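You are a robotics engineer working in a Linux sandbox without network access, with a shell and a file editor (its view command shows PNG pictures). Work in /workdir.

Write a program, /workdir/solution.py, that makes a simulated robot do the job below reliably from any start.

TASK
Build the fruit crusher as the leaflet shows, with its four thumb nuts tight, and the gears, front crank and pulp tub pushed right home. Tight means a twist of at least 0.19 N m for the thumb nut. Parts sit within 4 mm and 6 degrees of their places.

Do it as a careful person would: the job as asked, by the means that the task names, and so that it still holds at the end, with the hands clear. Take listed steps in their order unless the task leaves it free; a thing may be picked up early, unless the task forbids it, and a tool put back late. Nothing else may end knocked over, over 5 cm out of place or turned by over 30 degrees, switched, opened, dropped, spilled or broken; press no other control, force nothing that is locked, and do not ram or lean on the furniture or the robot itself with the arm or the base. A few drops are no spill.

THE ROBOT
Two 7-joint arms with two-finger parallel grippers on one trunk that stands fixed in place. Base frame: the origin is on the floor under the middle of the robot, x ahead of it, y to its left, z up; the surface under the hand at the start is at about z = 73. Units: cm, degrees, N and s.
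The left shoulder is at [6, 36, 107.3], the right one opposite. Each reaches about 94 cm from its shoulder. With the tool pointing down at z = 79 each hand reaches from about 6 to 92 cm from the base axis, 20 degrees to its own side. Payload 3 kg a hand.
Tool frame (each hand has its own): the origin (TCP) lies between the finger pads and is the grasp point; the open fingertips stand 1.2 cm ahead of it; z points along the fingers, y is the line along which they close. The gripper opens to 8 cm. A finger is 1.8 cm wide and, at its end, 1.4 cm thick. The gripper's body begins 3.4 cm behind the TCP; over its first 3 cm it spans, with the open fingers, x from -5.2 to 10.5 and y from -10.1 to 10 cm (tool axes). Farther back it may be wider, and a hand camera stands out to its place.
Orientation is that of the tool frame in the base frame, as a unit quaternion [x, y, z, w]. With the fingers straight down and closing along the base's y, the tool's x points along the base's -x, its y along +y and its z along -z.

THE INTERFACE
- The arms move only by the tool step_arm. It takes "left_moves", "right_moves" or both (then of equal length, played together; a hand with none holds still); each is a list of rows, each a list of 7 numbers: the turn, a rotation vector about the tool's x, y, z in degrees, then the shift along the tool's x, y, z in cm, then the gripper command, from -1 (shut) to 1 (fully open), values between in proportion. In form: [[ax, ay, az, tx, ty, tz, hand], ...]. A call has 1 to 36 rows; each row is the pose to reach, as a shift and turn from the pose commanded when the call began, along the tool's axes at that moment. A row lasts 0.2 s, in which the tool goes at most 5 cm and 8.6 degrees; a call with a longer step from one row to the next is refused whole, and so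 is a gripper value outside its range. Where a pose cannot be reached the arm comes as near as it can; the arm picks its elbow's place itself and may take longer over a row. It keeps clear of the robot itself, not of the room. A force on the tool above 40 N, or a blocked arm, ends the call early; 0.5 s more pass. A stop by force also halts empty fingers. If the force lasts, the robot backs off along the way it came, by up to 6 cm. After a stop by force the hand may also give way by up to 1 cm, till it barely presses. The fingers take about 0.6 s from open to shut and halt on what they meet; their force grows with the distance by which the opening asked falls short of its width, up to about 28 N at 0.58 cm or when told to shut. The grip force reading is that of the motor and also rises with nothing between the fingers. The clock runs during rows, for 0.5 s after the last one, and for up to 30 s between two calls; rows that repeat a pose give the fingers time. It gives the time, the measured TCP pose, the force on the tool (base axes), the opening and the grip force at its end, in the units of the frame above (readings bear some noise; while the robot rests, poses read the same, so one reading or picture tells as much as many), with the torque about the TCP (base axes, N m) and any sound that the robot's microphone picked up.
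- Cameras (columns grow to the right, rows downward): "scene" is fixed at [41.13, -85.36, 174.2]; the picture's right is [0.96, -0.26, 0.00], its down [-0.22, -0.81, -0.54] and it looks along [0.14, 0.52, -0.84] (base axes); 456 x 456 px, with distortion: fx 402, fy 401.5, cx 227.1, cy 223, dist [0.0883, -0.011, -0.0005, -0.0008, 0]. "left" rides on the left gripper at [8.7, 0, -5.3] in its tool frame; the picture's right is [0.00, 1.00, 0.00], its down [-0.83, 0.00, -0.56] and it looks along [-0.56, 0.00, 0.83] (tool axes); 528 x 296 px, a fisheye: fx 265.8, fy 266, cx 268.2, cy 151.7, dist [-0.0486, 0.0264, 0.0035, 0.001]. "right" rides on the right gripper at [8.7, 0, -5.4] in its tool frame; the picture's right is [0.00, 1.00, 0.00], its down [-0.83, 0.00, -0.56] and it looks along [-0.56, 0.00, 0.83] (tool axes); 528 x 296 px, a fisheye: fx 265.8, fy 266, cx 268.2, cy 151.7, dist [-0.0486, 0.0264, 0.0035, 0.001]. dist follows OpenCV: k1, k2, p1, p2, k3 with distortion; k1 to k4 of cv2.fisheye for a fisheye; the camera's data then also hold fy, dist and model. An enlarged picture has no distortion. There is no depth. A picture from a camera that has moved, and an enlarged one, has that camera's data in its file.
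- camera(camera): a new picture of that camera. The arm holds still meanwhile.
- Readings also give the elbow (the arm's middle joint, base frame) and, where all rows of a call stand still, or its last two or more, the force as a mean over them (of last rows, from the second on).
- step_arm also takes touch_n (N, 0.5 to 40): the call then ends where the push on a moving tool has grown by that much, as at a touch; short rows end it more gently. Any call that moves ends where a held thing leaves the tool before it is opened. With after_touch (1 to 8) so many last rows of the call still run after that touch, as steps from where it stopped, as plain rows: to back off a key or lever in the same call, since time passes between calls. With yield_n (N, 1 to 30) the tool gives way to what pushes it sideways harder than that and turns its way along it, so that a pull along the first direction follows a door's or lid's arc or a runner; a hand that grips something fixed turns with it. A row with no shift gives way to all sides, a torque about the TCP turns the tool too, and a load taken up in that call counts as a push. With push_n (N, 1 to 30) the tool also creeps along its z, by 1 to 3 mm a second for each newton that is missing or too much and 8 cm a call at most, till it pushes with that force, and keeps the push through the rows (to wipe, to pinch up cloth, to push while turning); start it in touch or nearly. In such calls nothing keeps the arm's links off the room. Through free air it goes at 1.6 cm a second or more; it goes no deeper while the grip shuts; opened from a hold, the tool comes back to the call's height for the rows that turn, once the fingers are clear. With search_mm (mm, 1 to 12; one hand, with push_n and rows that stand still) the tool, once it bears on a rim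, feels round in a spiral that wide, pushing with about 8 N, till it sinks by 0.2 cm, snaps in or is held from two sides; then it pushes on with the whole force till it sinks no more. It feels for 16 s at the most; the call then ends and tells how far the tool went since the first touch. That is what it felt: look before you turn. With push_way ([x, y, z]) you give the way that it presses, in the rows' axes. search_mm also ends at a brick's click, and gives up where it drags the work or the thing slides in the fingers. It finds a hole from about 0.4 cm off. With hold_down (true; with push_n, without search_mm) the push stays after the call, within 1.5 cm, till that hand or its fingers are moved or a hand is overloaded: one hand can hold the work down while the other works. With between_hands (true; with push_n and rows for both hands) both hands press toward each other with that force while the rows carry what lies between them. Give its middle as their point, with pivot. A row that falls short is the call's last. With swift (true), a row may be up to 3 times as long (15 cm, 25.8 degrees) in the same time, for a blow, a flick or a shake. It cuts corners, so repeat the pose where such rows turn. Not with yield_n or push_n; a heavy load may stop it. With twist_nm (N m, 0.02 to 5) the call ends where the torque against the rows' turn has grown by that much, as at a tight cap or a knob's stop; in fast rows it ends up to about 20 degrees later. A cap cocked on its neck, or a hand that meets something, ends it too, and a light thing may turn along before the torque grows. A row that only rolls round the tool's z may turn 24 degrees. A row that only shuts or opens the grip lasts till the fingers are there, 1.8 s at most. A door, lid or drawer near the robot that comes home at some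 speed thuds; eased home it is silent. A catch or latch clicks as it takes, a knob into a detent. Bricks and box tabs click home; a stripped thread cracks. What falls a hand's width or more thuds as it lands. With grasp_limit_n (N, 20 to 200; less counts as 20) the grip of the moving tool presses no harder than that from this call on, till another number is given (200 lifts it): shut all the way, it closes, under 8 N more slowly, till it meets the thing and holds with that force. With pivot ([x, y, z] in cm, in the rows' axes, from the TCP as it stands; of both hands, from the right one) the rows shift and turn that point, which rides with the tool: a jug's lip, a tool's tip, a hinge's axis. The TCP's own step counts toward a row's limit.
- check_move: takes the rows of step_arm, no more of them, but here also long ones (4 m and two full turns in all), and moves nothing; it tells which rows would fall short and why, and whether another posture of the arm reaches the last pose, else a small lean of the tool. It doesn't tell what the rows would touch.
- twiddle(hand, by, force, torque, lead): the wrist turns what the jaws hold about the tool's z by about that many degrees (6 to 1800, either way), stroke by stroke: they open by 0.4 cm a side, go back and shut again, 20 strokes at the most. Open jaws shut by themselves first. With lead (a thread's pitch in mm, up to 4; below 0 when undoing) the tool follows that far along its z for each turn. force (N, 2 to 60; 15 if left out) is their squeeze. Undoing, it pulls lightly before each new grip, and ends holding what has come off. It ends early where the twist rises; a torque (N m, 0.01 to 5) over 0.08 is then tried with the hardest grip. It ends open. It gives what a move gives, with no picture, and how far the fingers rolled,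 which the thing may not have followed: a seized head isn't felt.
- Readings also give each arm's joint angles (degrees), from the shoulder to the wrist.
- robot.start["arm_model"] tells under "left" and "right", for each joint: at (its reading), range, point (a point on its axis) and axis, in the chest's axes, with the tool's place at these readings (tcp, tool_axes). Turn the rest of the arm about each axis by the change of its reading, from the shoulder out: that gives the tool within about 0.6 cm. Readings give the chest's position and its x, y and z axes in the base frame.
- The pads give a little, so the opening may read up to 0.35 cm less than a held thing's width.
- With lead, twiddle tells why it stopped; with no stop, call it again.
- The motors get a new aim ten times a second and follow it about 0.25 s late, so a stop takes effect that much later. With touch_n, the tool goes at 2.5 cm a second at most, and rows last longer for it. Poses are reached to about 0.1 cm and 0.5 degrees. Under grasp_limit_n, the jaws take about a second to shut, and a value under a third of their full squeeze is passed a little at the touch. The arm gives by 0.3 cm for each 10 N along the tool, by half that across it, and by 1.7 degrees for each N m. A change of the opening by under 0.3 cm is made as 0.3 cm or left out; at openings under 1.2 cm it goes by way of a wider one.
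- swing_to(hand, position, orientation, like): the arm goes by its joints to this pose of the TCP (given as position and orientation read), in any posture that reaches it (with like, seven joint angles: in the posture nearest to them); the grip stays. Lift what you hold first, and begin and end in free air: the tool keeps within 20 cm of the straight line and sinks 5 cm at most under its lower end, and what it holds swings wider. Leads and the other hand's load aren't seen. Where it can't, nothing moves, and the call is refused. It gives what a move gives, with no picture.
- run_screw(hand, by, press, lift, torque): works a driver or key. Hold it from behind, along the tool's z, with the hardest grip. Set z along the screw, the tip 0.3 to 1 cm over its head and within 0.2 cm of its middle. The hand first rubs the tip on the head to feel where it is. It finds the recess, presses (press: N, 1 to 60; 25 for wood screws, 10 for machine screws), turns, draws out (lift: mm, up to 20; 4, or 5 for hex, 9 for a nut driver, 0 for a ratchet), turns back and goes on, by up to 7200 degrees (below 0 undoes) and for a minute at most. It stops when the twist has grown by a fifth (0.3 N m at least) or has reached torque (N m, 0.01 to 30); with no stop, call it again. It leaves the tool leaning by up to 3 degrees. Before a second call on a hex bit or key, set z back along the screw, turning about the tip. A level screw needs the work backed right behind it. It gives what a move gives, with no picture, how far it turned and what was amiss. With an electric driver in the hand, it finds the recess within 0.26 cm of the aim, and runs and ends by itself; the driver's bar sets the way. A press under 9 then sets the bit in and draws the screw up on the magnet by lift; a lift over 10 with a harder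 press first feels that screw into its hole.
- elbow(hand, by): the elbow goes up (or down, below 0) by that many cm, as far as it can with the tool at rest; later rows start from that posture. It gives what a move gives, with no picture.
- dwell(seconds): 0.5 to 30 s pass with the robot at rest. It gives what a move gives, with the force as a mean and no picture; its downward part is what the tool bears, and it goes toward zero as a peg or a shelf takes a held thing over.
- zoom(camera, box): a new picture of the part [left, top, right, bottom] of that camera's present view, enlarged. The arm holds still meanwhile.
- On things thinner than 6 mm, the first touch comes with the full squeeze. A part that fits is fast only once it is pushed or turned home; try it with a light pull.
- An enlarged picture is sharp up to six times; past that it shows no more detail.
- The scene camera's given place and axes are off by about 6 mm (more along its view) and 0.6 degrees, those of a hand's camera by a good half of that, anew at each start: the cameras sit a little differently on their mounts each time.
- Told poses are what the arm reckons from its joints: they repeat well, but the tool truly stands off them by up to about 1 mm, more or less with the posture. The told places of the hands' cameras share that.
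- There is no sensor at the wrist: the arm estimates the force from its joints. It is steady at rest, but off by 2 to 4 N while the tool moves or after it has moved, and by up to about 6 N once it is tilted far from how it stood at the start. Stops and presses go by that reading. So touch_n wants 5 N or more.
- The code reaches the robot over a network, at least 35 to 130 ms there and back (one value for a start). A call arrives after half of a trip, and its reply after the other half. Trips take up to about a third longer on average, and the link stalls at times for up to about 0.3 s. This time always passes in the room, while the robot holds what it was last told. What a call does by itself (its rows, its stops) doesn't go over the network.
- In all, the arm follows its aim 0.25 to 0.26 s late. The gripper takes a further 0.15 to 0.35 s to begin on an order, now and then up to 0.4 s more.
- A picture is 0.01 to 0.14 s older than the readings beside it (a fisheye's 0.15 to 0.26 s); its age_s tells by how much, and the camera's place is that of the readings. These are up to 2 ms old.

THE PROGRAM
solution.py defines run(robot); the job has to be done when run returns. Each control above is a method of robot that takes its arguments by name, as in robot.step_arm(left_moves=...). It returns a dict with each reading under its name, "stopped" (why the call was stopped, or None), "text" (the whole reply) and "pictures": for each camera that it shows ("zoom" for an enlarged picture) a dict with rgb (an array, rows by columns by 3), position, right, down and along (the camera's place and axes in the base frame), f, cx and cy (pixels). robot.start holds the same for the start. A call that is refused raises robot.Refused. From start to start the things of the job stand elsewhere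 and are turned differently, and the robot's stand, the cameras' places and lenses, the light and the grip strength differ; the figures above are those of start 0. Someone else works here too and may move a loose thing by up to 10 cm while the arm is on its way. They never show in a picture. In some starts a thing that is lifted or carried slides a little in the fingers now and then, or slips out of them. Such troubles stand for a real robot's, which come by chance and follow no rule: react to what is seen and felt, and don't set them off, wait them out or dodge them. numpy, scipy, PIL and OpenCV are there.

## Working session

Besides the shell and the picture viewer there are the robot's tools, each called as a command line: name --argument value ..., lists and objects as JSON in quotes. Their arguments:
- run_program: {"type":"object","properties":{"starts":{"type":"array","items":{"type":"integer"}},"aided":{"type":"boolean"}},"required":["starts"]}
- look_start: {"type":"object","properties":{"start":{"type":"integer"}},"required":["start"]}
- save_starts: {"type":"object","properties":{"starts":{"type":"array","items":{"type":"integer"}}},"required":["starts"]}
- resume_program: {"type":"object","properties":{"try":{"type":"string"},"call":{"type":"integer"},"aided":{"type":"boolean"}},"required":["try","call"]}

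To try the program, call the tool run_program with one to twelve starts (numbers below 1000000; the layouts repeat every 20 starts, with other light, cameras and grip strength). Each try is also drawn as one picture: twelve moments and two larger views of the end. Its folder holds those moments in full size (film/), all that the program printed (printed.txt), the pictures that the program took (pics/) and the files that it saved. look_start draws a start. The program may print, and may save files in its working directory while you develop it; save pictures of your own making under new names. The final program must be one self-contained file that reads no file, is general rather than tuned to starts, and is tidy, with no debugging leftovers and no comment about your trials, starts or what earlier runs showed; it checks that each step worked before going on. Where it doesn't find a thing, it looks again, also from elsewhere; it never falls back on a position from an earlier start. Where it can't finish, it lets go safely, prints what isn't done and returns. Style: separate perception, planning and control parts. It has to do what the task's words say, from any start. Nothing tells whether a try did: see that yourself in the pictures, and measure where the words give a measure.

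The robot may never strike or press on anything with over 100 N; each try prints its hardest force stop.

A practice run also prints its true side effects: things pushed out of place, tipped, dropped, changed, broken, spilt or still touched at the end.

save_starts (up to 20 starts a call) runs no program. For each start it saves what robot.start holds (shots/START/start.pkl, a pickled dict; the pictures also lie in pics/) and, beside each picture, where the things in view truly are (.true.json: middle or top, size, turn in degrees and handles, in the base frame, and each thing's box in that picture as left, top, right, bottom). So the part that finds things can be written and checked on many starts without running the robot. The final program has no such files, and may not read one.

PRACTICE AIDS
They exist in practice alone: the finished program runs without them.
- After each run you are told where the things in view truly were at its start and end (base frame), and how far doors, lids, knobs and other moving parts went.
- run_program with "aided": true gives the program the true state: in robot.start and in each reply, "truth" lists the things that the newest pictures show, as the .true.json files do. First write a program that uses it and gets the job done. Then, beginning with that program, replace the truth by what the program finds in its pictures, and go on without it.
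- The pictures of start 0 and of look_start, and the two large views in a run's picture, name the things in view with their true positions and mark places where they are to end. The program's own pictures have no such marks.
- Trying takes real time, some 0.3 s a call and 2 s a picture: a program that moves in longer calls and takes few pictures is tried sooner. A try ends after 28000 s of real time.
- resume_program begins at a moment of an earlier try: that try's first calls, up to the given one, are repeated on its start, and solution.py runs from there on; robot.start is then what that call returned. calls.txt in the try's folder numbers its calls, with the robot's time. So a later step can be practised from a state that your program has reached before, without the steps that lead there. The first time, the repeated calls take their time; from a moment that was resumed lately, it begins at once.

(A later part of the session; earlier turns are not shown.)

```bash
cd /workdir && cat src/30_view.py src/32_fit.py src/34_scene.py
```

```text
# ======================================================================================
# Perception
# ======================================================================================

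class View:
    """An undistorted picture from a hand camera, with the tool's pose and opening at the time.

    `told` is the camera's given pose and `pose` the one in use.
    """

    def __init__(self, picture, tool, opening):
        self.rgb = np.asarray(picture["rgb"])
        self.focal = float(picture["f"])
        self.centre = np.array([picture["cx"], picture["cy"]], float)
        self.size = np.array(self.rgb.shape[1::-1])
        self.told = from_axes(picture["position"], [picture[k] for k in ("right", "down", "along")])
        self.pose, self.tool, self.opening = self.told, tool, opening
        self.screens = hand_bodies(tool, opening)[:3]
        tone = np.sqrt(self.rgb.astype(np.float32) + 8) * 16
        self.tone = cv2.GaussianBlur(tone, (0, 0), 0.8)

    def corrected(self, offset):
        """The camera's pose if it sits off its given mount by this twist, in the tool's axes."""
        return nudged(self.told, (np.reshape(offset, (2, 3)) @ self.tool[:3, :3].T).ravel())

    @property
    def eye(self):
        return self.pose[:3, 3]

    def scale_at(self, shape, pose):
        """Pixels to the cm at a body's middle."""
        return self.focal / np.linalg.norm(apply(pose, shape.middle) - self.eye)

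    def project(self, points):
        local = apply(inverse(self.pose), points)
        return local[..., :2] / np.maximum(local[..., 2:], 1e-3) * self.focal + self.centre

    def shows(self, pixels, margin=3):
        return ((pixels >= margin) & (pixels <= self.size - 1 - margin)).all(axis=-1)

    def on_level(self, pixels, z):
        """Where the rays through these pixels meet the level z."""
        flat = (np.asarray(pixels, float) - self.centre) / self.focal
        rays = np.concatenate([flat, np.ones_like(flat[..., :1])], axis=-1) @ self.pose[:3, :3].T
        return self.eye + rays * (z - self.eye[2]) / rays[..., 2:]

    def in_sight(self, points, others, swell):
        """Whether each point is hidden neither by the hand nor by one of the other bodies."""
        free = np.ones(len(points), bool)
        rays = unit(points - self.eye)
        for shape, pose in [*self.screens, *others]:
            aside = np.linalg.norm(np.cross(rays, apply(pose, shape.middle) - self.eye), axis=1)
            near = free & (aside < shape.radius + swell)
            if near.any():
                back = inverse(pose)
                free[near] = ~shape.hides(apply(back, self.eye), apply(back, points[near]), swell)
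        return free

    def edges_of(self, shape, pose, others=()):
        """The shape's visible edge samples: indices, pixels, unit normals and lengths in pixels."""
        index = shape.outline(apply(inverse(pose), self.eye))
        index = index[self.shows(self.project(apply(pose, shape.points[index])))]
        index = index[self.in_sight(apply(pose, shape.points[index]), others, 0.03)]
        pixels = self.project(apply(pose, shape.points[index]))
        along = self.project(apply(pose, shape.points[index] + shape.tangents[index])) - pixels
        return index, pixels, unit(along)[:, ::-1] * [1, -1], np.linalg.norm(along, axis=1)

    def steps_across(self, pixels, normals, reach):
        """The colour steps along each normal: their offsets in pixels and their strengths."""
        ticks = np.arange(-reach - 2, reach + 3)
        line = pixels[:, None] + normals[:, None] * ticks[:, None]
        side = (normals[:, ::-1] * [1, -1])[:, None] * 2
        rails = [cv2.remap(self.tone, (line + k * side).astype(np.float32), None,
                           cv2.INTER_LINEAR, borderMode=cv2.BORDER_REPLICATE) for k in (-1, 0, 1)]
        mean = sum(rails) / 3
        slope = np.linalg.norm(mean[:, 2:] - mean[:, :-2], axis=2) / 2
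        skew = np.linalg.norm(rails[2] - rails[0], axis=2)[:, 2:-2] / 4
        before, here, after = slope[:, :-2], slope[:, 1:-1], slope[:, 2:]
        peak = (here >= before) & (here > after) & (here > 1.3) & (skew < 0.45 * here + 0.3)
        nudge = (before - after) / np.minimum(2 * (before - 2 * here + after), -1e-6)
        return ticks[2:-2] + np.clip(nudge, -0.5, 0.5), here * peak

    def nearest_steps(self, pixels, normals, reach):
        """For each normal, the offset of the likeliest step and how far to trust it (0 to 1)."""
        offsets, strengths = self.steps_across(pixels, normals, int(np.ceil(reach)))
        trust = strengths / (strengths + 4)
        best = np.argmax(trust * np.exp(-(offsets / reach) ** 2), axis=1)
        rows = np.arange(len(pixels))
        return offsets[rows, best], trust[rows, best]

    def edge_distances(self):
        """For each of twelve directions, the distance to an edge that runs that way, in 1/4 pixels."""
        dx, dy = (cv2.Sobel(self.tone, cv2.CV_32F, *order) for order in ((1, 0), (0, 1)))
        xx, yy, xy = ((a * b).sum(axis=2) for a, b in ((dx, dx), (dy, dy), (dx, dy)))
        strength = np.sqrt(xx + yy)
        normal = np.arctan2(cv2.blur(2 * xy, (3, 3)), cv2.blur(xx - yy, (3, 3))) / 2
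        floor = max(14.0, 2.2 * float(np.median(strength)))
        edges = cv2.Canny((strength * np.cos(normal)).astype(np.int16),
                          (strength * np.sin(normal)).astype(np.int16),
                          floor, 2 * floor, L2gradient=True) > 0
        maps = []
        for direction in range(0, 180, 15):
            alike = np.abs(wrap(np.degrees(normal) + 90 - direction, 180)) < 18
            distances = cv2.distanceTransform((~(edges & alike)).astype(np.uint8), cv2.DIST_L2, 3)
            maps.append(np.rint(4 * np.minimum(distances, 63.75)).astype(np.uint8))
        return np.array(maps)

    def segments(self):
        """The picture's straight edges, as pairs of pixels."""
        finder = cv2.createLineSegmentDetector()
        found = [finder.detect(np.ascontiguousarray(self.rgb[..., channel]))[0]
                 for channel in (0, 2)]
        ends = np.vstack([np.zeros((0, 1, 4)), *(f for f in found if f is not None)])
        return ends.reshape(-1, 2, 2)

    def colours(self):
        """Masks of the kit's colours; bare metal and white plastic count as pale."""
        smooth = cv2.GaussianBlur(self.rgb, (0, 0), 1.0)
        red, green, blue = np.log(smooth.astype(np.float32) + 6).transpose(2, 0, 1)
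        warmth, tint = red - blue, green - red
        ground = min(0.6, np.percentile(warmth, 70))
        masks = {"green": tint > min(0.05, np.median(tint)) + 0.2}
        masks["table"] = np.abs(warmth - ground) < 0.13
        masks["pale"] = (tint < 0.25) & (warmth < 0.8)
        masks["warm"] = (warmth > ground + 0.2) | ((smooth[..., 0] > 235) & (warmth > 0.1))
        masks["dark"] = masks["pale"] & (green < np.percentile(green, 70) - 0.35)
        return masks

    def patches(self, colour):
        """The middle pixels of the patches of a colour, largest first."""
        _, _, sizes, middles = cv2.connectedComponentsWithStats(self.colours[colour].astype(np.uint8))
        return middles[1:][np.argsort(-sizes[1:, cv2.CC_STAT_AREA])]

    def coloured(self, colour, pixels):
        column, row = np.moveaxis(np.clip(np.rint(pixels), 0, self.size - 1).astype(int), -1, 0)
        return self.colours[colour][row, column] & self.shows(pixels, 0)

    def rate(self, shape, index, poses, tolerance):
        """For each pose, the share of these edge samples that fall near a like edge."""
        if len(poses) > 500:
            return np.concatenate([self.rate(shape, index, half, tolerance)
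                                   for half in np.array_split(poses, 2)])
        local = (inverse(self.pose) @ poses).astype(np.float32)
        spin = local[:, :3, :3].transpose(0, 2, 1)
        points = shape.points[index].astype(np.float32) @ spin + local[:, None, :3, 3]
        tangents = shape.tangents[index].astype(np.float32) @ spin
        flat = points[..., :2] / np.maximum(points[..., 2:], 0.1)
        along = tangents[..., :2] - flat * tangents[..., 2:]
        pixels = flat * self.focal + self.centre
        column, row = np.moveaxis(np.clip(np.rint(pixels), 0, self.size - 1).astype(int), -1, 0)
        direction = np.rint(np.arctan2(along[..., 1], along[..., 0]) * 12 / np.pi).astype(int) % 12
        near = np.maximum(0, 1 - self.edge_distances[direction, row, column] / min(4 * tolerance, 255))
        weights = np.linalg.norm(along, axis=2)
        return (near * weights * self.shows(pixels, 0)).sum(axis=1) / weights.sum(axis=1)


def thinned(index, most):
    return index[np.linspace(0, len(index) - 1, min(most, len(index))).astype(int)]


def align(sightings, slack, reaches=(6, 4, 3, 2)):
    """The unknowns that lay model edges best on picture edges.

    A sighting is (view, shape, others, place): `place` maps the unknowns to the poses of the
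    camera and the shape, and `others` may hide it. `slack` is each unknown's expected size.
    """
    slack = np.asarray(slack, float)
    unknowns = np.zeros(len(slack))
    for reach in reaches:
        matches = []
        for view, shape, others, place in sightings:
            view.pose, pose = place(unknowns * slack)
            index, pixels, normals, lengths = view.edges_of(shape, pose, others)
            if len(index):
                offsets, trust = view.nearest_steps(pixels, normals, reach)
                weights = trust * np.minimum(lengths, 12) / 15
                matches.append((view, place, shape.points[index], normals,
                                pixels + normals * offsets[:, None],
                                weights * min(1, 60 / (weights.sum() + 1e-9))))
        for _ in range(3):
            normal, right = np.eye(len(slack)), -unknowns
            for view, place, points, normals, targets, weights in matches:
                trials = [place(u * slack) for u in [unknowns, *(unknowns + 1e-3 * np.eye(len(slack)))]]
                local = np.array([apply(inverse(camera) @ pose, points) for camera, pose in trials])
                pixels = local[..., :2] / local[..., 2:] * view.focal + view.centre
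                misses = ((pixels - targets) * normals).sum(axis=2)
                noise = np.hypot(0.4, 0.015 * view.focal / local[0, :, 2])
                weight = weights / (1 + (misses[0] / (0.35 * reach)) ** 2) / noise ** 2
                slopes = (misses[1:] - misses[0]) / 1e-3
                normal = normal + (slopes * weight) @ slopes.T
                right = right - (slopes * weight) @ misses[0]
            unknowns = unknowns + np.linalg.solve(normal, right)
    for view, _, _, place in sightings:
        view.pose = place(unknowns * slack)[0]
    return unknowns * slack


def support(views, shape, pose, others=()):
    """The share of the shape's visible edges that the pictures bear out.

    Edges count in three groups by direction, so that one long line doesn't pass for a thing.
    """
    found, total = np.zeros(3), np.full(3, 1e-6)
    for view in views:
        index, pixels, normals, lengths = view.edges_of(shape, pose, others)
        if len(index):
            close = max(1.2, 0.035 * view.scale_at(shape, pose))
            offsets, trust = view.nearest_steps(pixels, normals, close + 1)
            group = np.abs(shape.tangents[index]).argmax(axis=1)
            borne = (np.abs(offsets) < close) * np.minimum(1, trust / 0.45)
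            found += np.bincount(group, lengths * borne, 3)
            total += np.bincount(group, lengths, 3)
    mean = np.exp(np.average(np.log(found / total + 0.03), weights=total ** 0.5)) - 0.03
    return mean * min(1, total.sum() / 40)


def fit(views, shape, pose, slack, others=(), pivot=None, reaches=(6, 4, 3, 2)):
    """Refines a pose that is already right to a few pixels. Returns it with its support.

    `slack` tells how far the pose may shift along, and turn about, the axes of `pivot`.
    """
    pivot = shift(*pose[:3, 3]) if pivot is None else pivot
    rest = inverse(pivot) @ pose

    def place(camera):
        return lambda twist: (camera, pivot @ from_twist(twist) @ rest)

    twist = align([(view, shape, others, place(view.pose)) for view in views], slack, reaches)
    found = pivot @ from_twist(twist) @ rest
    return found, support(views, shape, found, others)


def search(views, shape, pose, slack, others=(), pivot=None):
    """Finds a pose that may be off by two or three times `slack`. Returns it with its support."""
    slack = np.asarray(slack, float)
    pivot = shift(*pose[:3, 3]) if pivot is None else pivot
    rest = inverse(pivot) @ pose
    results = [fit(views, shape, pose, slack, others, pivot)]
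    seen = [(view, thinned(index, 160)) for view in views
            if len(index := view.edges_of(shape, pose, others)[0]) > 10]
    if not seen:
        return results[0]
    random = np.random.default_rng(0)
    spread = max(slack[:3].max(), 0.6 * shape.radius * np.radians(slack[3:].max()))
    leaders = np.zeros((1, 6))
    for scale, count in ((1, 1500), (0.35, 700), (0.12, 500), (0.04, 300)):
        twists = np.resize(leaders, (count, 6)) + random.normal(size=(count, 6)) * slack * scale
        twists[:len(leaders)] = leaders
        moves = np.tile(np.eye(4), (count, 1, 1))
        moves[:, :3, :3] = Rotation.from_rotvec(twists[:, 3:], degrees=True).as_matrix()
        moves[:, :3, 3] = twists[:, :3]
        rating = sum(view.rate(shape, index, pivot @ moves @ rest,
                               2 + 0.5 * spread * scale * view.scale_at(shape, pose))
                     for view, index in seen)
        leaders = distinct(twists[np.argsort(-rating)[:200]], slack * max(scale / 2, 0.15),
                           count // 50)
    for moved in (pivot @ from_twist(twist) for twist in leaders[:2]):
        results.append(fit(views, shape, moved @ rest, slack, others, moved))
    return max(results, key=lambda result: result[1])


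def distinct(rows, spacing, most):
    """The first rows that differ from all earlier ones by more than `spacing` in some column."""
    kept = rows[:1]
    for row in rows[1:]:
        if len(kept) < most and (np.abs(kept - row) > spacing).any(axis=1).all():
            kept = np.vstack([kept, row])
    return kept


def calibrate(frame_views, pad_views, frame):
    """A hand camera's offset from its given mount, and the frame's pose.

    The finger pads, seen at known openings, fix the camera's place; the frame, seen from
    several sides, fixes its direction.
    """
    view = pad_views[-1]
    pair = Shape([apply(inverse(view.tool) @ pose, PAD.corners) for _, pose in view.screens[:2]],
                 step=0.1)
    pads = [(view, pose) for view in pad_views for _, pose in view.screens[:2]]
    for view in pad_views:
        view.screens = []
    seen = search([view], pair, view.tool, [0.3] * 3 + [0.01] * 3)[0]
    first = np.r_[apply(inverse(seen), view.tool[:3, 3]), 0, 0, 0]
    for view in frame_views:
        view.pose = view.corrected(first)
    frame = search(frame_views, SHAPES["frame"], frame, [0.4, 0.4, 0.3, 0.01, 0.01, 0.5])[0]

    def pad_place(view, pose):
        return lambda x: (view.corrected(first + x[:6]), pose)

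    def frame_place(view, own):
        return lambda x: (view.corrected(first + x[:6] + x[own:own + 6]), nudged(frame, x[6:12]))

    sightings = [(view, PAD, (), pad_place(view, pose)) for view, pose in pads]
    sightings += [(view, SHAPES["frame"], (), frame_place(view, 12 + 6 * k))
                  for k, view in enumerate(frame_views)]
    slack = [0.2] * 3 + [0.4] * 3 + [0.5, 0.5, 0.5, 0.02, 0.02, 1]
    found = align(sightings, slack + ([0.05] * 3 + [0.06] * 3) * len(frame_views), (8, 6, 4, 3, 2))
    calibrate.found = found  #D
    return first + found[:6], nudged(frame, found[6:12])


COLOURS = {"frame": "green", "crank": "green", "block": "warm", "gear": "warm", "nut": "dark",
           "gear rack": "warm"}
SURE = 0.45
ON_TABLE = np.array([0.3, 0.3, 0.05, 0.1, 0.1, 4])
SNUG, SLIPPED = [0.12, 0.1, 0.12, 0.5, 1.5, 0.5], [0.4, 0.1, 0.4, 1, 12, 1]


class Finder:
    """Finds things of one kind that rest on a level surface in a given attitude."""

    def __init__(self, kind, attitude=np.eye(4)):
        self.kind, self.colour = kind, COLOURS.get(kind, "pale")
        self.shape = SHAPES[kind]
        if kind in RACK_LOADS:
            self.shape = Shape(self.shape.solids + [apply(pose, solid) for load, pose in RACK_LOADS[kind]
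                                                    for solid in SHAPES[load].solids], step=0.5)
        self.rest = shift(z=-apply(attitude, self.shape.corners)[:, 2].min()) @ attitude
        above = apply(inverse(self.rest), [0, 0, 50])
        self.index = thinned(self.shape.outline(above), 140)
        middles = np.array([solid.mean(axis=0) for solid in self.shape.solids])
        spots = np.vstack([(solid + middle) / 2 for solid, middle in zip(self.shape.solids, middles)])
        self.spots = apply(self.rest, spots[thinned(np.arange(len(spots)), 30)])
        lines = self.shape.lines[~self.shape.hides(above, self.shape.lines.mean(axis=1))]
        lines = apply(self.rest, lines)
        lines = lines[np.abs(lines[:, 0, 2] - lines[:, 1, 2]) < 0.05]
        lines = lines[np.argsort(-np.linalg.norm(lines[:, 0] - lines[:, 1], axis=1)
                                 - 0.01 * lines[:, 0, 2], kind="stable")]
        self.lines = distinct(lines.reshape(-1, 6), 0.25, 10).reshape(-1, 2, 3)
        self.round = kind == "nut" and abs(attitude[2, 2]) > 0.99

    def _along_segments(self, view, level):
        """Rows of (x, y, yaw) that lay a long edge of the model on a straight edge of the picture."""
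        guesses = []
        for line in self.lines:
            ends = view.on_level(view.segments, level + line[0, 2])[..., :2]
            share = np.linalg.norm(ends[:, 1] - ends[:, 0], axis=1) / np.linalg.norm(line[1] - line[0])
            ends = ends[(share > 0.22) & (share < 1.15)] @ [1, 1j]
            own = line[:, :2] @ [1, 1j]
            for pair, end in itertools.product((ends, ends[:, ::-1]), (0, 1)):
                yaw = np.angle((pair[:, 1] - pair[:, 0]) / (own[1] - own[0]))
                origin = pair[:, end] - own[end] * np.exp(1j * yaw)
                guesses.append(np.c_[origin.real, origin.imag, np.degrees(yaw)])
        return np.vstack(guesses)

    def _on_colour(self, view, level, others, scale):
        """Rows of (x, y, yaw) on patches of the thing's colour that nothing known accounts for."""
        stride = max(2, int(0.14 * self.shape.radius * scale))
        patches = cv2.morphologyEx(view.colours[self.colour].astype(np.uint8), cv2.MORPH_CLOSE,
                                   np.ones((int(1.2 * scale) | 1,) * 2, np.uint8))
        pixels = np.argwhere(patches[::stride, ::stride])[:, ::-1] * stride
        places = view.on_level(pixels, level + self.rest[2, 3])
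        places = places[unclaimed(view, places, others)]
        yaws = [0] if self.round else np.arange(0, 360, 12)
        return np.c_[np.repeat(places[:, :2], len(yaws), axis=0), np.tile(yaws, len(places))]

    def _poses(self, guesses, level):
        poses = np.tile(np.eye(4), (len(guesses), 1, 1))
        poses[:, :3, :3] = Rotation.from_euler("z", guesses[:, 2:], degrees=True).as_matrix()
        poses[:, :2, 3], poses[:, 2, 3] = guesses[:, :2], level
        return poses

    def find(self, view, level, others, most):
        """(pose, support) of the best matches in a picture."""
        scale = view.focal / (view.eye[2] - level)
        if self.shape.radius > 4:
            guesses = self._along_segments(view, level)
        else:
            guesses = self._on_colour(view, level, others, scale)
        guesses = guesses[thinned(np.arange(len(guesses)), 30000)]
        if not len(guesses):
            return []
        poses = self._poses(guesses, level)
        spots = self.spots @ poses[:, :3, :3].transpose(0, 2, 1) + poses[:, None, :3, 3]
        share = view.coloured(self.colour, view.project(spots)).mean(axis=1)
        likely = share > (0.1 if self.kind == "frame" else 0.3)
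        likely[likely] = unclaimed(view, spots[likely].mean(axis=1), others)
        guesses, poses = guesses[likely], poses[likely] @ self.rest
        if not len(guesses):
            return []
        rating = view.rate(self.shape, self.index, poses, 2 + 0.3 * scale)
        order = np.argsort(-rating)[:400]
        best = distinct(np.c_[guesses[order, :2], order], [1.2, 1.2, np.inf], most)[:, 2].astype(int)
        return [search([view], self.shape, poses[k], ON_TABLE, others) for k in best if rating[k] > 0.3]


def unclaimed(view, points, others):
    """Whether each point is in plain sight, with no known thing round it or right behind it."""
    return view.in_sight(points + unit(points - view.eye), others, 0.2)


def on_table(view, shape, pose, level, others):
    """Whether the table's colour shows round a body."""
    corners = apply(pose, shape.corners) * [1, 1, 0]
    outward = ring(0.8, level, 24)
    points = corners[np.argmax(outward @ corners.T, axis=1)] + outward
    points = points[view.shows(view.project(points)) & view.in_sight(points, [(shape, pose), *others], 0.1)]
    return view.coloured("table", view.project(points)).sum() > 0.3 * len(points)


def overlap(first, second):
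    """Whether two bodies share a good part of the smaller one's ground."""
    small, large = sorted((ConvexHull(apply(pose, shape.corners)[:, :2])
                           for shape, pose in (first, second)), key=lambda hull: hull.volume)
    rim = small.points[small.vertices]
    return (outside_by(large, (rim + rim.mean(axis=0)) / 2) < 0).mean() > 0.25


class Thing:
    def __init__(self, kind, pose):
        self.kind, self.shape, self.pose = kind, SHAPES[kind], pose
        self.fitted = kind == "frame"
        self.bore_known = False

    @property
    def middle(self):
        return apply(self.pose, self.shape.middle)


class Scene:
    """What the robot believes to stand where."""

    def __init__(self):
        self.level = TABLE_Z
        self.things = []
        self.footprints = np.zeros((0, 2))

    @property
    def frame(self):
        return self.things[0].pose

    @property
    def ground(self):
        """The part of the table that is known to be there, since things have stood round it."""
        return ConvexHull(self.footprints)

    def add(self, kind, pose):
        self.things.append(Thing(kind, pose))
        self.footprints = np.vstack([self.footprints, apply(pose, SHAPES[kind].corners)[:, :2]])
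        for load, place in RACK_LOADS.get(kind, ()):
            self.add(load, pose @ place)

    def move_frame(self, pose):
        """Takes a fresh measure of the frame; all that is fitted goes with it."""
        change = pose @ inverse(self.frame)
        for thing in self.things:
            if thing.fitted:
                thing.pose = from_twist(to_twist(change @ thing.pose))

    def loose(self, kind):
        return [thing for thing in self.things if thing.kind == kind and not thing.fitted]

    def fitted_at(self, kind, place):
        """The fitted part of a kind that lies nearest a place on the frame, if any is near."""
        for thing in self.things:
            near = gap(thing.pose, self.frame @ place)[0] < 3.5 or COUNTS.get(kind) == 1
            if thing.kind == kind and thing.fitted and near:
                return thing
        return None

    def bodies(self, *without):
        return [(thing.shape, thing.pose) for thing in self.things if thing not in without]

    def sightings(self, views, finder, most):
        """(pose, support) of things that the views bear out and nothing known accounts for."""
        known, shape = self.bodies(), finder.shape

        def best_apart(results, least, count):
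            kept = []
            for pose, rating in sorted(results, key=lambda result: -result[1]):
                rivals = known + [(shape, other) for other, _ in kept]
                if rating > least and not any(overlap((shape, pose), rival) for rival in rivals):
                    kept.append((pose, rating))
            return kept[:count]

        def in_all_views(pose):
            lengths = np.array([view.edges_of(shape, pose, known)[3].sum() for view in views])
            fits = [(fit([view], shape, pose, ON_TABLE / 2, known, reaches=(4, 2)), length ** 2)
                    for view, length in zip(views, lengths) if length >= 0.4 * lengths.max()]
            mean = np.average([[*twist_between(pose, found), rating] for (found, rating), _ in fits],
                              axis=0, weights=[weight for _, weight in fits])
            whole = max(view.shows(view.project(apply(pose, shape.corners))).mean() for view in views)
            return nudged(pose, mean[:6]), mean[6] * (whole if shape.radius < 20 else 1)

        glimpses = [result for view in views
                    for result in finder.find(view, self.level, known, most + 2)
                    if on_table(view, shape, result[0], self.level, known)]
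        checked = [in_all_views(nudged(pose, [0, 0, 0, 0, 0, yaw]))
                   for pose, _ in best_apart(glimpses, 0.35, most + 4) for yaw in (0, 180)]
        note('sightings', finder.kind, [(p[:2, 3].round(1).tolist(), round(float(r), 2)) for p, r in checked])  #D
        return best_apart(checked, 0.4, most)

    def missing(self):
        """How many things of each kind are yet to be found."""
        return collections.Counter(COUNTS) - collections.Counter(thing.kind for thing in self.things)

    def take_stock(self, views):
        """Adds the missing things that the views show standing upright on the table."""
        for kind in COUNTS:
            if wanted := self.missing()[kind]:
                for pose, _ in self.sightings(views, Finder(kind), wanted):
                    self.add(kind, pose)

    def fresh(self, kind, results, least):
        """The well supported (pose, support) pairs that aren't known things, the best first."""
        taken = np.reshape([thing.middle for thing in self.things if thing.kind == kind], (-1, 3))
        return [(pose, rating) for pose, rating in sorted(results, key=lambda result: -result[1])
                if rating > least
                and (np.abs(taken - apply(pose, SHAPES[kind].middle)) > [1.1, 1.1, 3]).any(axis=1).all()]

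    def likenesses(self, view, kind):
        """Poses at which a view from above may show a missing thing, the likeliest first.

        It may lie any way up, on the table, on the frame's board or back in its rack.
        """
        known, shape = self.bodies(), SHAPES[kind]
        found = [result for attitude in RESTS[kind] for finder in [Finder(kind, attitude)]
                 for height in (0, BOARD_TOP)
                 for result in finder.find(view, self.level + height, known, 2)]
        slots = [rack.pose @ place for rack in self.things
                 for load, place in RACK_LOADS.get(rack.kind, ()) if load == kind]
        found += [search([view], shape, slot, [0.1, 0.5, 0.1, 1, 12, 1], known, slot) for slot in slots]
        note('likenesses', kind, [(p[:3, 3].round(1).tolist(), round(float(r), 2)) for p, r in self.fresh(kind, found, 0)[:4]])  #D
        return [pose for pose, _ in self.fresh(kind, found, 0.25)]

    def make_out(self, views, kind):
        """Adds a missing thing if close views, the first of them from above, agree on it."""
        known, shape = self.bodies(), SHAPES[kind]
        swivel = min(6, 20 / shape.radius)
        results = []
        for pose in self.likenesses(views[0], kind)[:6]:
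            pivot = shift(*apply(pose, shape.middle))
            for yaw in range(0, 360, 90 if kind == "block" else 180):
                turned = pivot @ turn(Z, yaw) @ inverse(pivot) @ pose
                results.append(search(views, shape, turned, [0.25, 0.25, 0.5, *[swivel] * 3], known, pivot))
        note('make out', kind, [(p[:3, 3].round(1).tolist(), p[2, :3].round(2).tolist(), round(float(r), 2)) for p, r in self.fresh(kind, results, 0)[:4]])  #D
        for pose, _ in self.fresh(kind, results, SURE)[:1]:
            [show(view, [(shape, pose)], known, 'made out') for view in views]  #D
            self.add(kind, pose)
```

```bash
cd /workdir && cat src/40_kin.py src/50_control.py
```

```text
# ======================================================================================
# Planning
# ======================================================================================

FOREARM_RADIUS, SHOULDER_BERTH = 5.5, 13


class Kinematics:
    """One arm's joints, for telling beforehand which poses it reaches with room to spare."""

    def __init__(self, model, chest):
        self.at = np.array(model["at"], float)
        self.low, self.high = np.array(model["range"], float).T
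        self.points = apply(chest, model["point"])
        self.axes = unit(np.array(model["axis"]) @ chest[:3, :3].T)
        tool = shift(*model["tcp"])
        tool[:3, :3] = Rotation.from_matrix(np.array(model["tool_axes"]).T).as_matrix()
        self.tool = chest @ tool
        self.shoulder = self.points[0]

    def forward(self, joints):
        """Tool poses, and each joint's point and axis, for rows of joint angles."""
        chain = np.tile(np.eye(4), (len(joints), 1, 1))
        points, axes = [], []
        for point, axis, angles in zip(self.points, self.axes, np.radians(joints - self.at).T):
            points.append(chain[:, :3, :3] @ point + chain[:, :3, 3])
            axes.append(chain[:, :3, :3] @ axis)
            link = np.tile(np.eye(4), (len(joints), 1, 1))
            link[:, :3, :3] = Rotation.from_rotvec(np.outer(angles, axis)).as_matrix()
            link[:, :3, 3] = point - link[:, :3, :3] @ point
            chain = chain @ link
        return chain @ self.tool, np.stack(points, 1), np.stack(axes, 1)

    def forearm(self, joints):
        """For rows of joint angles, the middles of balls of FOREARM_RADIUS that cover the forearm."""
        _, points, axes = self.forward(joints)
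        back = unit(points[:, 3] - points[:, 5])
        return np.stack([points[:, 5] + along * back + aside * axes[:, 5]
                         for along in (0, 7, 14, 21) for aside in (-5, 0, 5)], axis=1)

    def shoulder_room(self, joints):
        """For rows of joint angles, the room left to the other arm, from its shoulder up."""
        def distance(points):
            offsets = np.minimum(points - self.shoulder * [1, -1, 1], [np.inf, np.inf, 0])
            return np.linalg.norm(offsets, axis=2).min(axis=1)

        corners = np.vstack([PALM.corners, WRIST.corners])
        hand = distance(np.array([apply(pose, corners) for pose in self.forward(joints)[0]]))
        return np.minimum(hand, distance(self.forearm(joints)) - FOREARM_RADIUS) - SHOULDER_BERTH

    def bearing(self, point):
        return heading(np.asarray(point)[:2] - self.shoulder[:2])

    def _descend(self, joints, targets, ease, low, high):
        """Moves the joints toward the targets within limits. Tells which have arrived."""
        for _ in range(22):
            poses, points, axes = self.forward(joints)
            spin = Rotation.from_matrix(targets[:, :3, :3] @ poses[:, :3, :3].transpose(0, 2, 1))
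            error = np.c_[(targets[:, :3, 3] - poses[:, :3, 3]) / 30, spin.as_rotvec()][..., None]
            levers = np.cross(axes, poses[:, None, :3, 3] - points) / 30
            jacobian = np.concatenate([levers, axes], axis=2)
            free = ease * np.where((joints > low) & (joints < high), 1, 0.05)
            jacobian = jacobian * free[..., None]
            damping = 0.001 + 0.02 * np.abs(error).max(axis=1, keepdims=True)
            normal = jacobian.transpose(0, 2, 1) @ jacobian + damping * np.eye(6)
            step = np.degrees(jacobian @ np.linalg.solve(normal, error))[..., 0] * free
            step *= np.minimum(1, 20 / (np.abs(step).max(axis=1, keepdims=True) + 1e-9))
            joints = np.clip(joints + step, low, high)
        return joints, np.abs(error).max(axis=(1, 2)) < 0.006

    def _room(self, joints):
        room = np.minimum(joints - self.low, self.high - joints)
        room[:, 2] = 40 - np.abs(joints[:, 2]) / 2
        room[:, 3] = np.minimum(3 * room[:, 3], joints[:, 3] - 33)
        room[:, 4] -= 50
        room[:, 6] -= 15
        return room.min(axis=1)

    def solve(self, targets):
        """Joint angles for each pose, and their room in degrees (below 0: not reached).

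        The elbow stays up, unless swinging it aside spares the wrist its limits.
        """
        targets = np.array(targets)
        joints = np.tile([0, 10, 0, 115, 0, 60, 0.0], (len(targets), 1))
        wrists = targets[:, :3, 3] - 20 * targets[:, :3, 2]
        joints[:, 0] = self.axes[0, 2] * heading((wrists - self.shoulder).T)
        poses, _, axes = self.forward(joints)
        rest = Rotation.from_matrix(targets[:, :3, :3] @ poses[:, :3, :3].transpose(0, 2, 1))
        joints[:, 6] = np.einsum("ij,ij->i", rest.as_rotvec(degrees=True), axes[:, 6])
        spin_freely = np.eye(7)[6] * 360
        joints, arrived = self._descend(joints, targets, np.array([1, 1, 0.1, 1, 1, 1, 1]),
                                        self.low - spin_freely, self.high + spin_freely)
        middle = (self.low[6] + self.high[6]) / 2
        joints[:, 6] = middle + wrap(joints[:, 6] - middle)
        room = np.where(arrived, self._room(joints), -99)
        cramped = np.flatnonzero(arrived & (room < 6) & (joints[:, 3] > 90))
        if len(cramped):
            margin = np.array([10, 10, 0, 3, 70, 10, 25])
            swung, arrived = self._descend(joints[cramped], targets[cramped], np.ones(7),
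                                           self.low + margin, self.high - margin)
            better = arrived & (self._room(swung) > 6)
            joints[cramped[better]], room[cramped[better]] = swung[better], 6
        return joints, room


def bounds(shape, pose):
    corners = apply(pose, shape.corners)
    return corners.min(axis=0), corners.max(axis=0)


class Obstacles:
    """The table and what stands on it, as (shape, pose) pairs."""

    def __init__(self, level, bodies):
        self.level = level
        self.bodies = [(shape, pose, *bounds(shape, pose), apply(pose, shape.points))
                       for shape, pose in bodies]

    def forearm_room(self, forearms):
        """For each row of balls that cover a forearm, its distance from the obstacles."""
        balls = forearms.reshape(-1, 3)
        least = np.full(len(balls), FOREARM_RADIUS + 10)
        for shape, pose, low, high, _ in self.bodies:
            to_bounds = np.linalg.norm(balls - np.clip(balls, low, high), axis=1)
            near = to_bounds < least
            if near.any():
                to_shape = np.maximum(shape.distance(apply(inverse(pose), balls[near])), to_bounds[near])
                least[near] = np.minimum(least[near], to_shape)
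        return least.reshape(len(forearms), -1).min(axis=1) - FOREARM_RADIUS

    def clearance(self, movers, enough=3.0, table=True):
        """The least distance of the moving bodies from the obstacles, up to `enough`."""
        least = enough
        for shape, pose in movers:
            low, high = bounds(shape, pose)
            if table:
                least = min(least, low[2] - self.level)
            own = apply(pose, shape.points)
            for other, place, other_low, other_high, points in self.bodies:
                margin = max(least, 0)
                start = np.maximum(low, other_low) - margin
                end = np.minimum(high, other_high) + margin
                if (start > end).any():
                    continue
                for solid, at, probes in ((other, place, own), (shape, pose, points)):
                    probes = probes[((probes > start) & (probes < end)).all(axis=1)]
                    if len(probes):
                        least = min(least, solid.distance(apply(inverse(at), probes)).min())
        return least


def crossing(kinematics, joints, start, goal, movers, obstacles, margin=2.5):
    """Poses that lead up and, as the joints go, across to a goal, no higher than obstacles demand.

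    `movers` gives the hand's bodies, with its load, at a tool pose.
    """
    final = kinematics.solve([goal])[0][0]
    count = 2 + int(max(gap(start, goal)[0] / 2.5, np.abs(final - joints)[3:].max() / 10))
    fractions = np.linspace(0, 1, count)
    swing = kinematics.forward(np.linspace(joints, final, count))[0]
    first, last = twist_between(swing[0], start), twist_between(swing[-1], goal)
    across = [nudged(pose, first + part * (last - first)) for pose, part in zip(swing, fractions)]
    for pose, z in zip(across, np.linspace(start[2, 3], goal[2, 3], count)):
        pose[2, 3] = z

    def raised(pose):
        return shift(z=max(0, height - pose[2, 3])) @ pose

    height = min(start[2, 3], goal[2, 3])
    for pose in across:
        while obstacles.clearance(movers(raised(pose)), margin) < margin:
            height = max(height, pose[2, 3]) + 1
    return [raised(pose) for pose in across]


def route(arm, goal, movers, obstacles):
    """Poses that lead to a goal, with a detour where the arm would graze the other one."""
    def room(poses):
        return kinematics.shoulder_room(kinematics.solve(poses)[0])

    kinematics, ends = arm.kinematics, [arm.tool, goal]
    direct = crossing(kinematics, arm.joints, *ends, movers, obstacles) + [goal]
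    least = min(0, *room(ends) - 0.3)
    if room(direct).min() > least:
        return direct
    for ahead, aside in ((5, 0), (0, 7), (7, 7), (12, 0), (0, 15), (12, 15)):
        away = shift(ahead, aside * np.sign(kinematics.shoulder[1]))
        stops = [away @ end for end, space in zip(ends, room(ends)) if space < 20] + [goal]
        joints, spare = kinematics.solve(stops)
        path = []
        for posture, start, end in zip([arm.joints, *joints], [arm.tool, *stops], stops):
            margin = np.clip(max(gap(start, end)) / 12, 0.6, 2.5)
            path += crossing(kinematics, posture, start, end, movers, obstacles, margin)
        if spare.min() > 0 and room(path).min() > least:
            note('detour', ahead, aside)  #D
            return path + [goal]
    note('detour', 'none', room(direct).min())  #D
    return direct


# ======================================================================================
# Control
# ======================================================================================

class Setback(Exception):
    """A step went wrong in a way that another attempt may mend."""


class Arm:
    """One arm with its gripper and camera."""

    ROW_CM, ROW_DEGREES, ROWS_PER_CALL = 4.8, 8.2, 20

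    def __init__(self, robot, side):
        self.robot, self.side = robot, side
        start = robot.start
        chest = from_axes(start["chest position"], start["chest axes"])
        self.kinematics = Kinematics(start["arm_model"][side], chest)
        self.read(start)
        self.lens = {key: start["pictures"][side][key] for key in ("f", "cx", "cy")}
        self.mount = inverse(self.tool) @ View(start["pictures"][side], self.tool, self.opening).told
        self.correction = np.zeros(6)
        self.jaws = min(8.0, self.opening)
        self.missed = []

    def read(self, reply):
        self.tool = shift(*reply[f"{self.side}_position"])
        self.tool[:3, :3] = Rotation.from_quat(reply[f"{self.side}_orientation"]).as_matrix()
        self.force = np.array(reply[f"{self.side}_force"], float)
        self.opening = float(reply[f"{self.side}_gripper_width"])
        self.joints = np.array(reply[f"{self.side}_joint angles"], float)
        self.stopped = reply["stopped"] or ""
        # The shoulder has two sets of angles for each posture; the flipped one is near its limits.
        self.flipped = abs(self.joints[2]) > 90
        if self.flipped:
            self.joints[:3] = wrap(self.joints[:3] * [1, -1, 1] + [180, 0, 180])

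    def play(self, poses, **options):
        """Runs one row for each pose."""
        rows = [[*np.roll(to_twist(inverse(self.tool) @ pose), 3).tolist(), self.jaws / 4 - 1]
                for pose in poses]
        self.read(self.robot.step_arm(**{f"{self.side}_moves": rows}, **options))
        if "left the tool" in self.stopped:
            raise Setback("the part slipped out of the fingers")

    def paced(self, waypoints, pace):
        """One pose a row along the waypoints, easing in and out; `pace` 1 is full speed."""
        points = [self.tool, *waypoints]
        legs = [max(np.divide(gap(a, b), (self.ROW_CM, self.ROW_DEGREES))) + 1e-6
                for a, b in zip(points, points[1:])]
        ends = np.cumsum(legs)
        count = int(np.ceil(ends[-1] / pace + 1.5))
        steps = np.minimum(1, 0.4 * np.minimum(np.arange(count) + 1, count - np.arange(count)))
        poses = []
        for reached in np.cumsum(steps) / steps.sum() * ends[-1]:
            leg = min(np.searchsorted(ends, reached), len(legs) - 1)
            poses.append(blend(points[leg + 1], points[leg], (ends[leg] - reached) / legs[leg]))
        return poses

    def short_of(self, pose):
        """How far the tool is from a pose, four degrees counting as a cm."""
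        return max(np.divide(gap(self.tool, pose), (1, 4)))

    def follow(self, waypoints, pace=1.0, tolerance=0.5):
        """Moves through free air."""
        poses = self.paced(waypoints, pace)
        parts = np.array_split(poses, -(-len(poses) // self.ROWS_PER_CALL))
        for part in parts:
            self.play(self.paced(part, pace) + [part[-1]])
            if not self.stopped and self.short_of(part[-1]) > 0.5:
                self.play(self.paced(part[-1:], pace)[:36])
            if self.stopped or self.short_of(part[-1]) > (tolerance if part is parts[-1] else 3):
                self.missed.append(poses[-1])
                raise Setback(f"the {self.side} arm fell short {self.stopped}")

    def creep(self, waypoints, speed=1.0, touch=10):
        """Moves at `speed` cm/s until it meets `touch` newtons. Tells whether it got through."""
        poses = []
        for start, goal in zip([self.tool, *waypoints], waypoints):
            distance, angle = gap(start, goal)
            count = int(np.clip(np.ceil(max(distance, angle / 8) / (0.2 * speed)),
                                1, 36 // len(waypoints)))
            poses += [blend(start, goal, (k + 1) / count) for k in range(count)]
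        self.play(poses, touch_n=touch)
        if not self.stopped and gap(self.tool, poses[-1])[0] > 0.25:
            self.play([self.tool @ inverse(poses[-1]) @ self.tool])
            return False
        return not self.stopped

    def close_in(self, pose, touch=10):
        """Goes the last bit to a pose among things."""
        if not self.creep([pose], 2.0, touch) and self.short_of(pose) > 0.25:
            self.missed.append(pose)
            raise Setback("something is in the hand's way")

    def set_jaws(self, opening):
        self.jaws = float(np.clip(opening, 0, 8))
        self.play([self.tool])

    def screw(self, torque, pitch_mm, drop, opening):
        """Runs the nut between the jaws down by `drop`. Tells whether it met the torque twice.

        The hand drifts as it twiddles, so it is set back on the nut between the rounds.
        """
        top, sunk, met = self.tool[:3, 3], 0, 0
        for _ in range(8):
            reply = self.robot.twiddle(hand=self.side, by=540 if met else 1260, force=18,
                                       torque=torque, lead=pitch_mm)
            self.read(reply)
            self.jaws = opening
            met += "torque" in self.stopped
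            if met == 2 or (self.stopped and "torque" not in self.stopped):
                break
            sunk = min(drop, sunk + reply["fingers rolled"] / 360 * pitch_mm / 10)
            self.creep([shift(*top - sunk * Z - self.tool[:3, 3]) @ self.tool], 2.0)
        self.set_jaws(opening)
        return met == 2

    def raise_elbow(self):
        self.read(self.robot.elbow(hand=self.side, by=30))

    def unwind(self):
        """Swings the joints back to their usual posture. The hand must be well in the clear."""
        self.read(self.robot.swing_to(
            hand=self.side, position=self.tool[:3, 3].tolist(),
            orientation=Rotation.from_matrix(self.tool[:3, :3]).as_quat().tolist(),
            like=self.kinematics.solve([self.tool])[0][0].tolist()))

    def picture(self, point, radius):
        """An enlarged view of a ball about the point; its eye is reckoned from the tool's reading."""
        local = apply(inverse(self.tool @ self.mount), point)
        off_axis = np.arctan2(np.linalg.norm(local[:2]), local[2])
        column, row = unit(local[:2]) * off_axis * self.lens["f"] + [self.lens["cx"], self.lens["cy"]]
        half = np.clip(np.arctan2(radius, np.linalg.norm(local)) * self.lens["f"], 44, 205)
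        column, row = np.clip(column, half + 1, 527 - half), np.clip(row, 9, 287)
        area = [float(v) for v in (column - half, row - 8, column + half, row + 8)]
        self.read(self.robot.dwell(seconds=0.5))
        reply = self.robot.zoom(camera=self.side, box=area)
        picture = dict(reply["pictures"]["zoom"], position=(self.tool @ self.mount)[:3, 3])
        view = View(picture, self.tool, self.opening)
        view.pose = view.corrected(self.correction)
        keep_view(self, view)  #D
        return view
```

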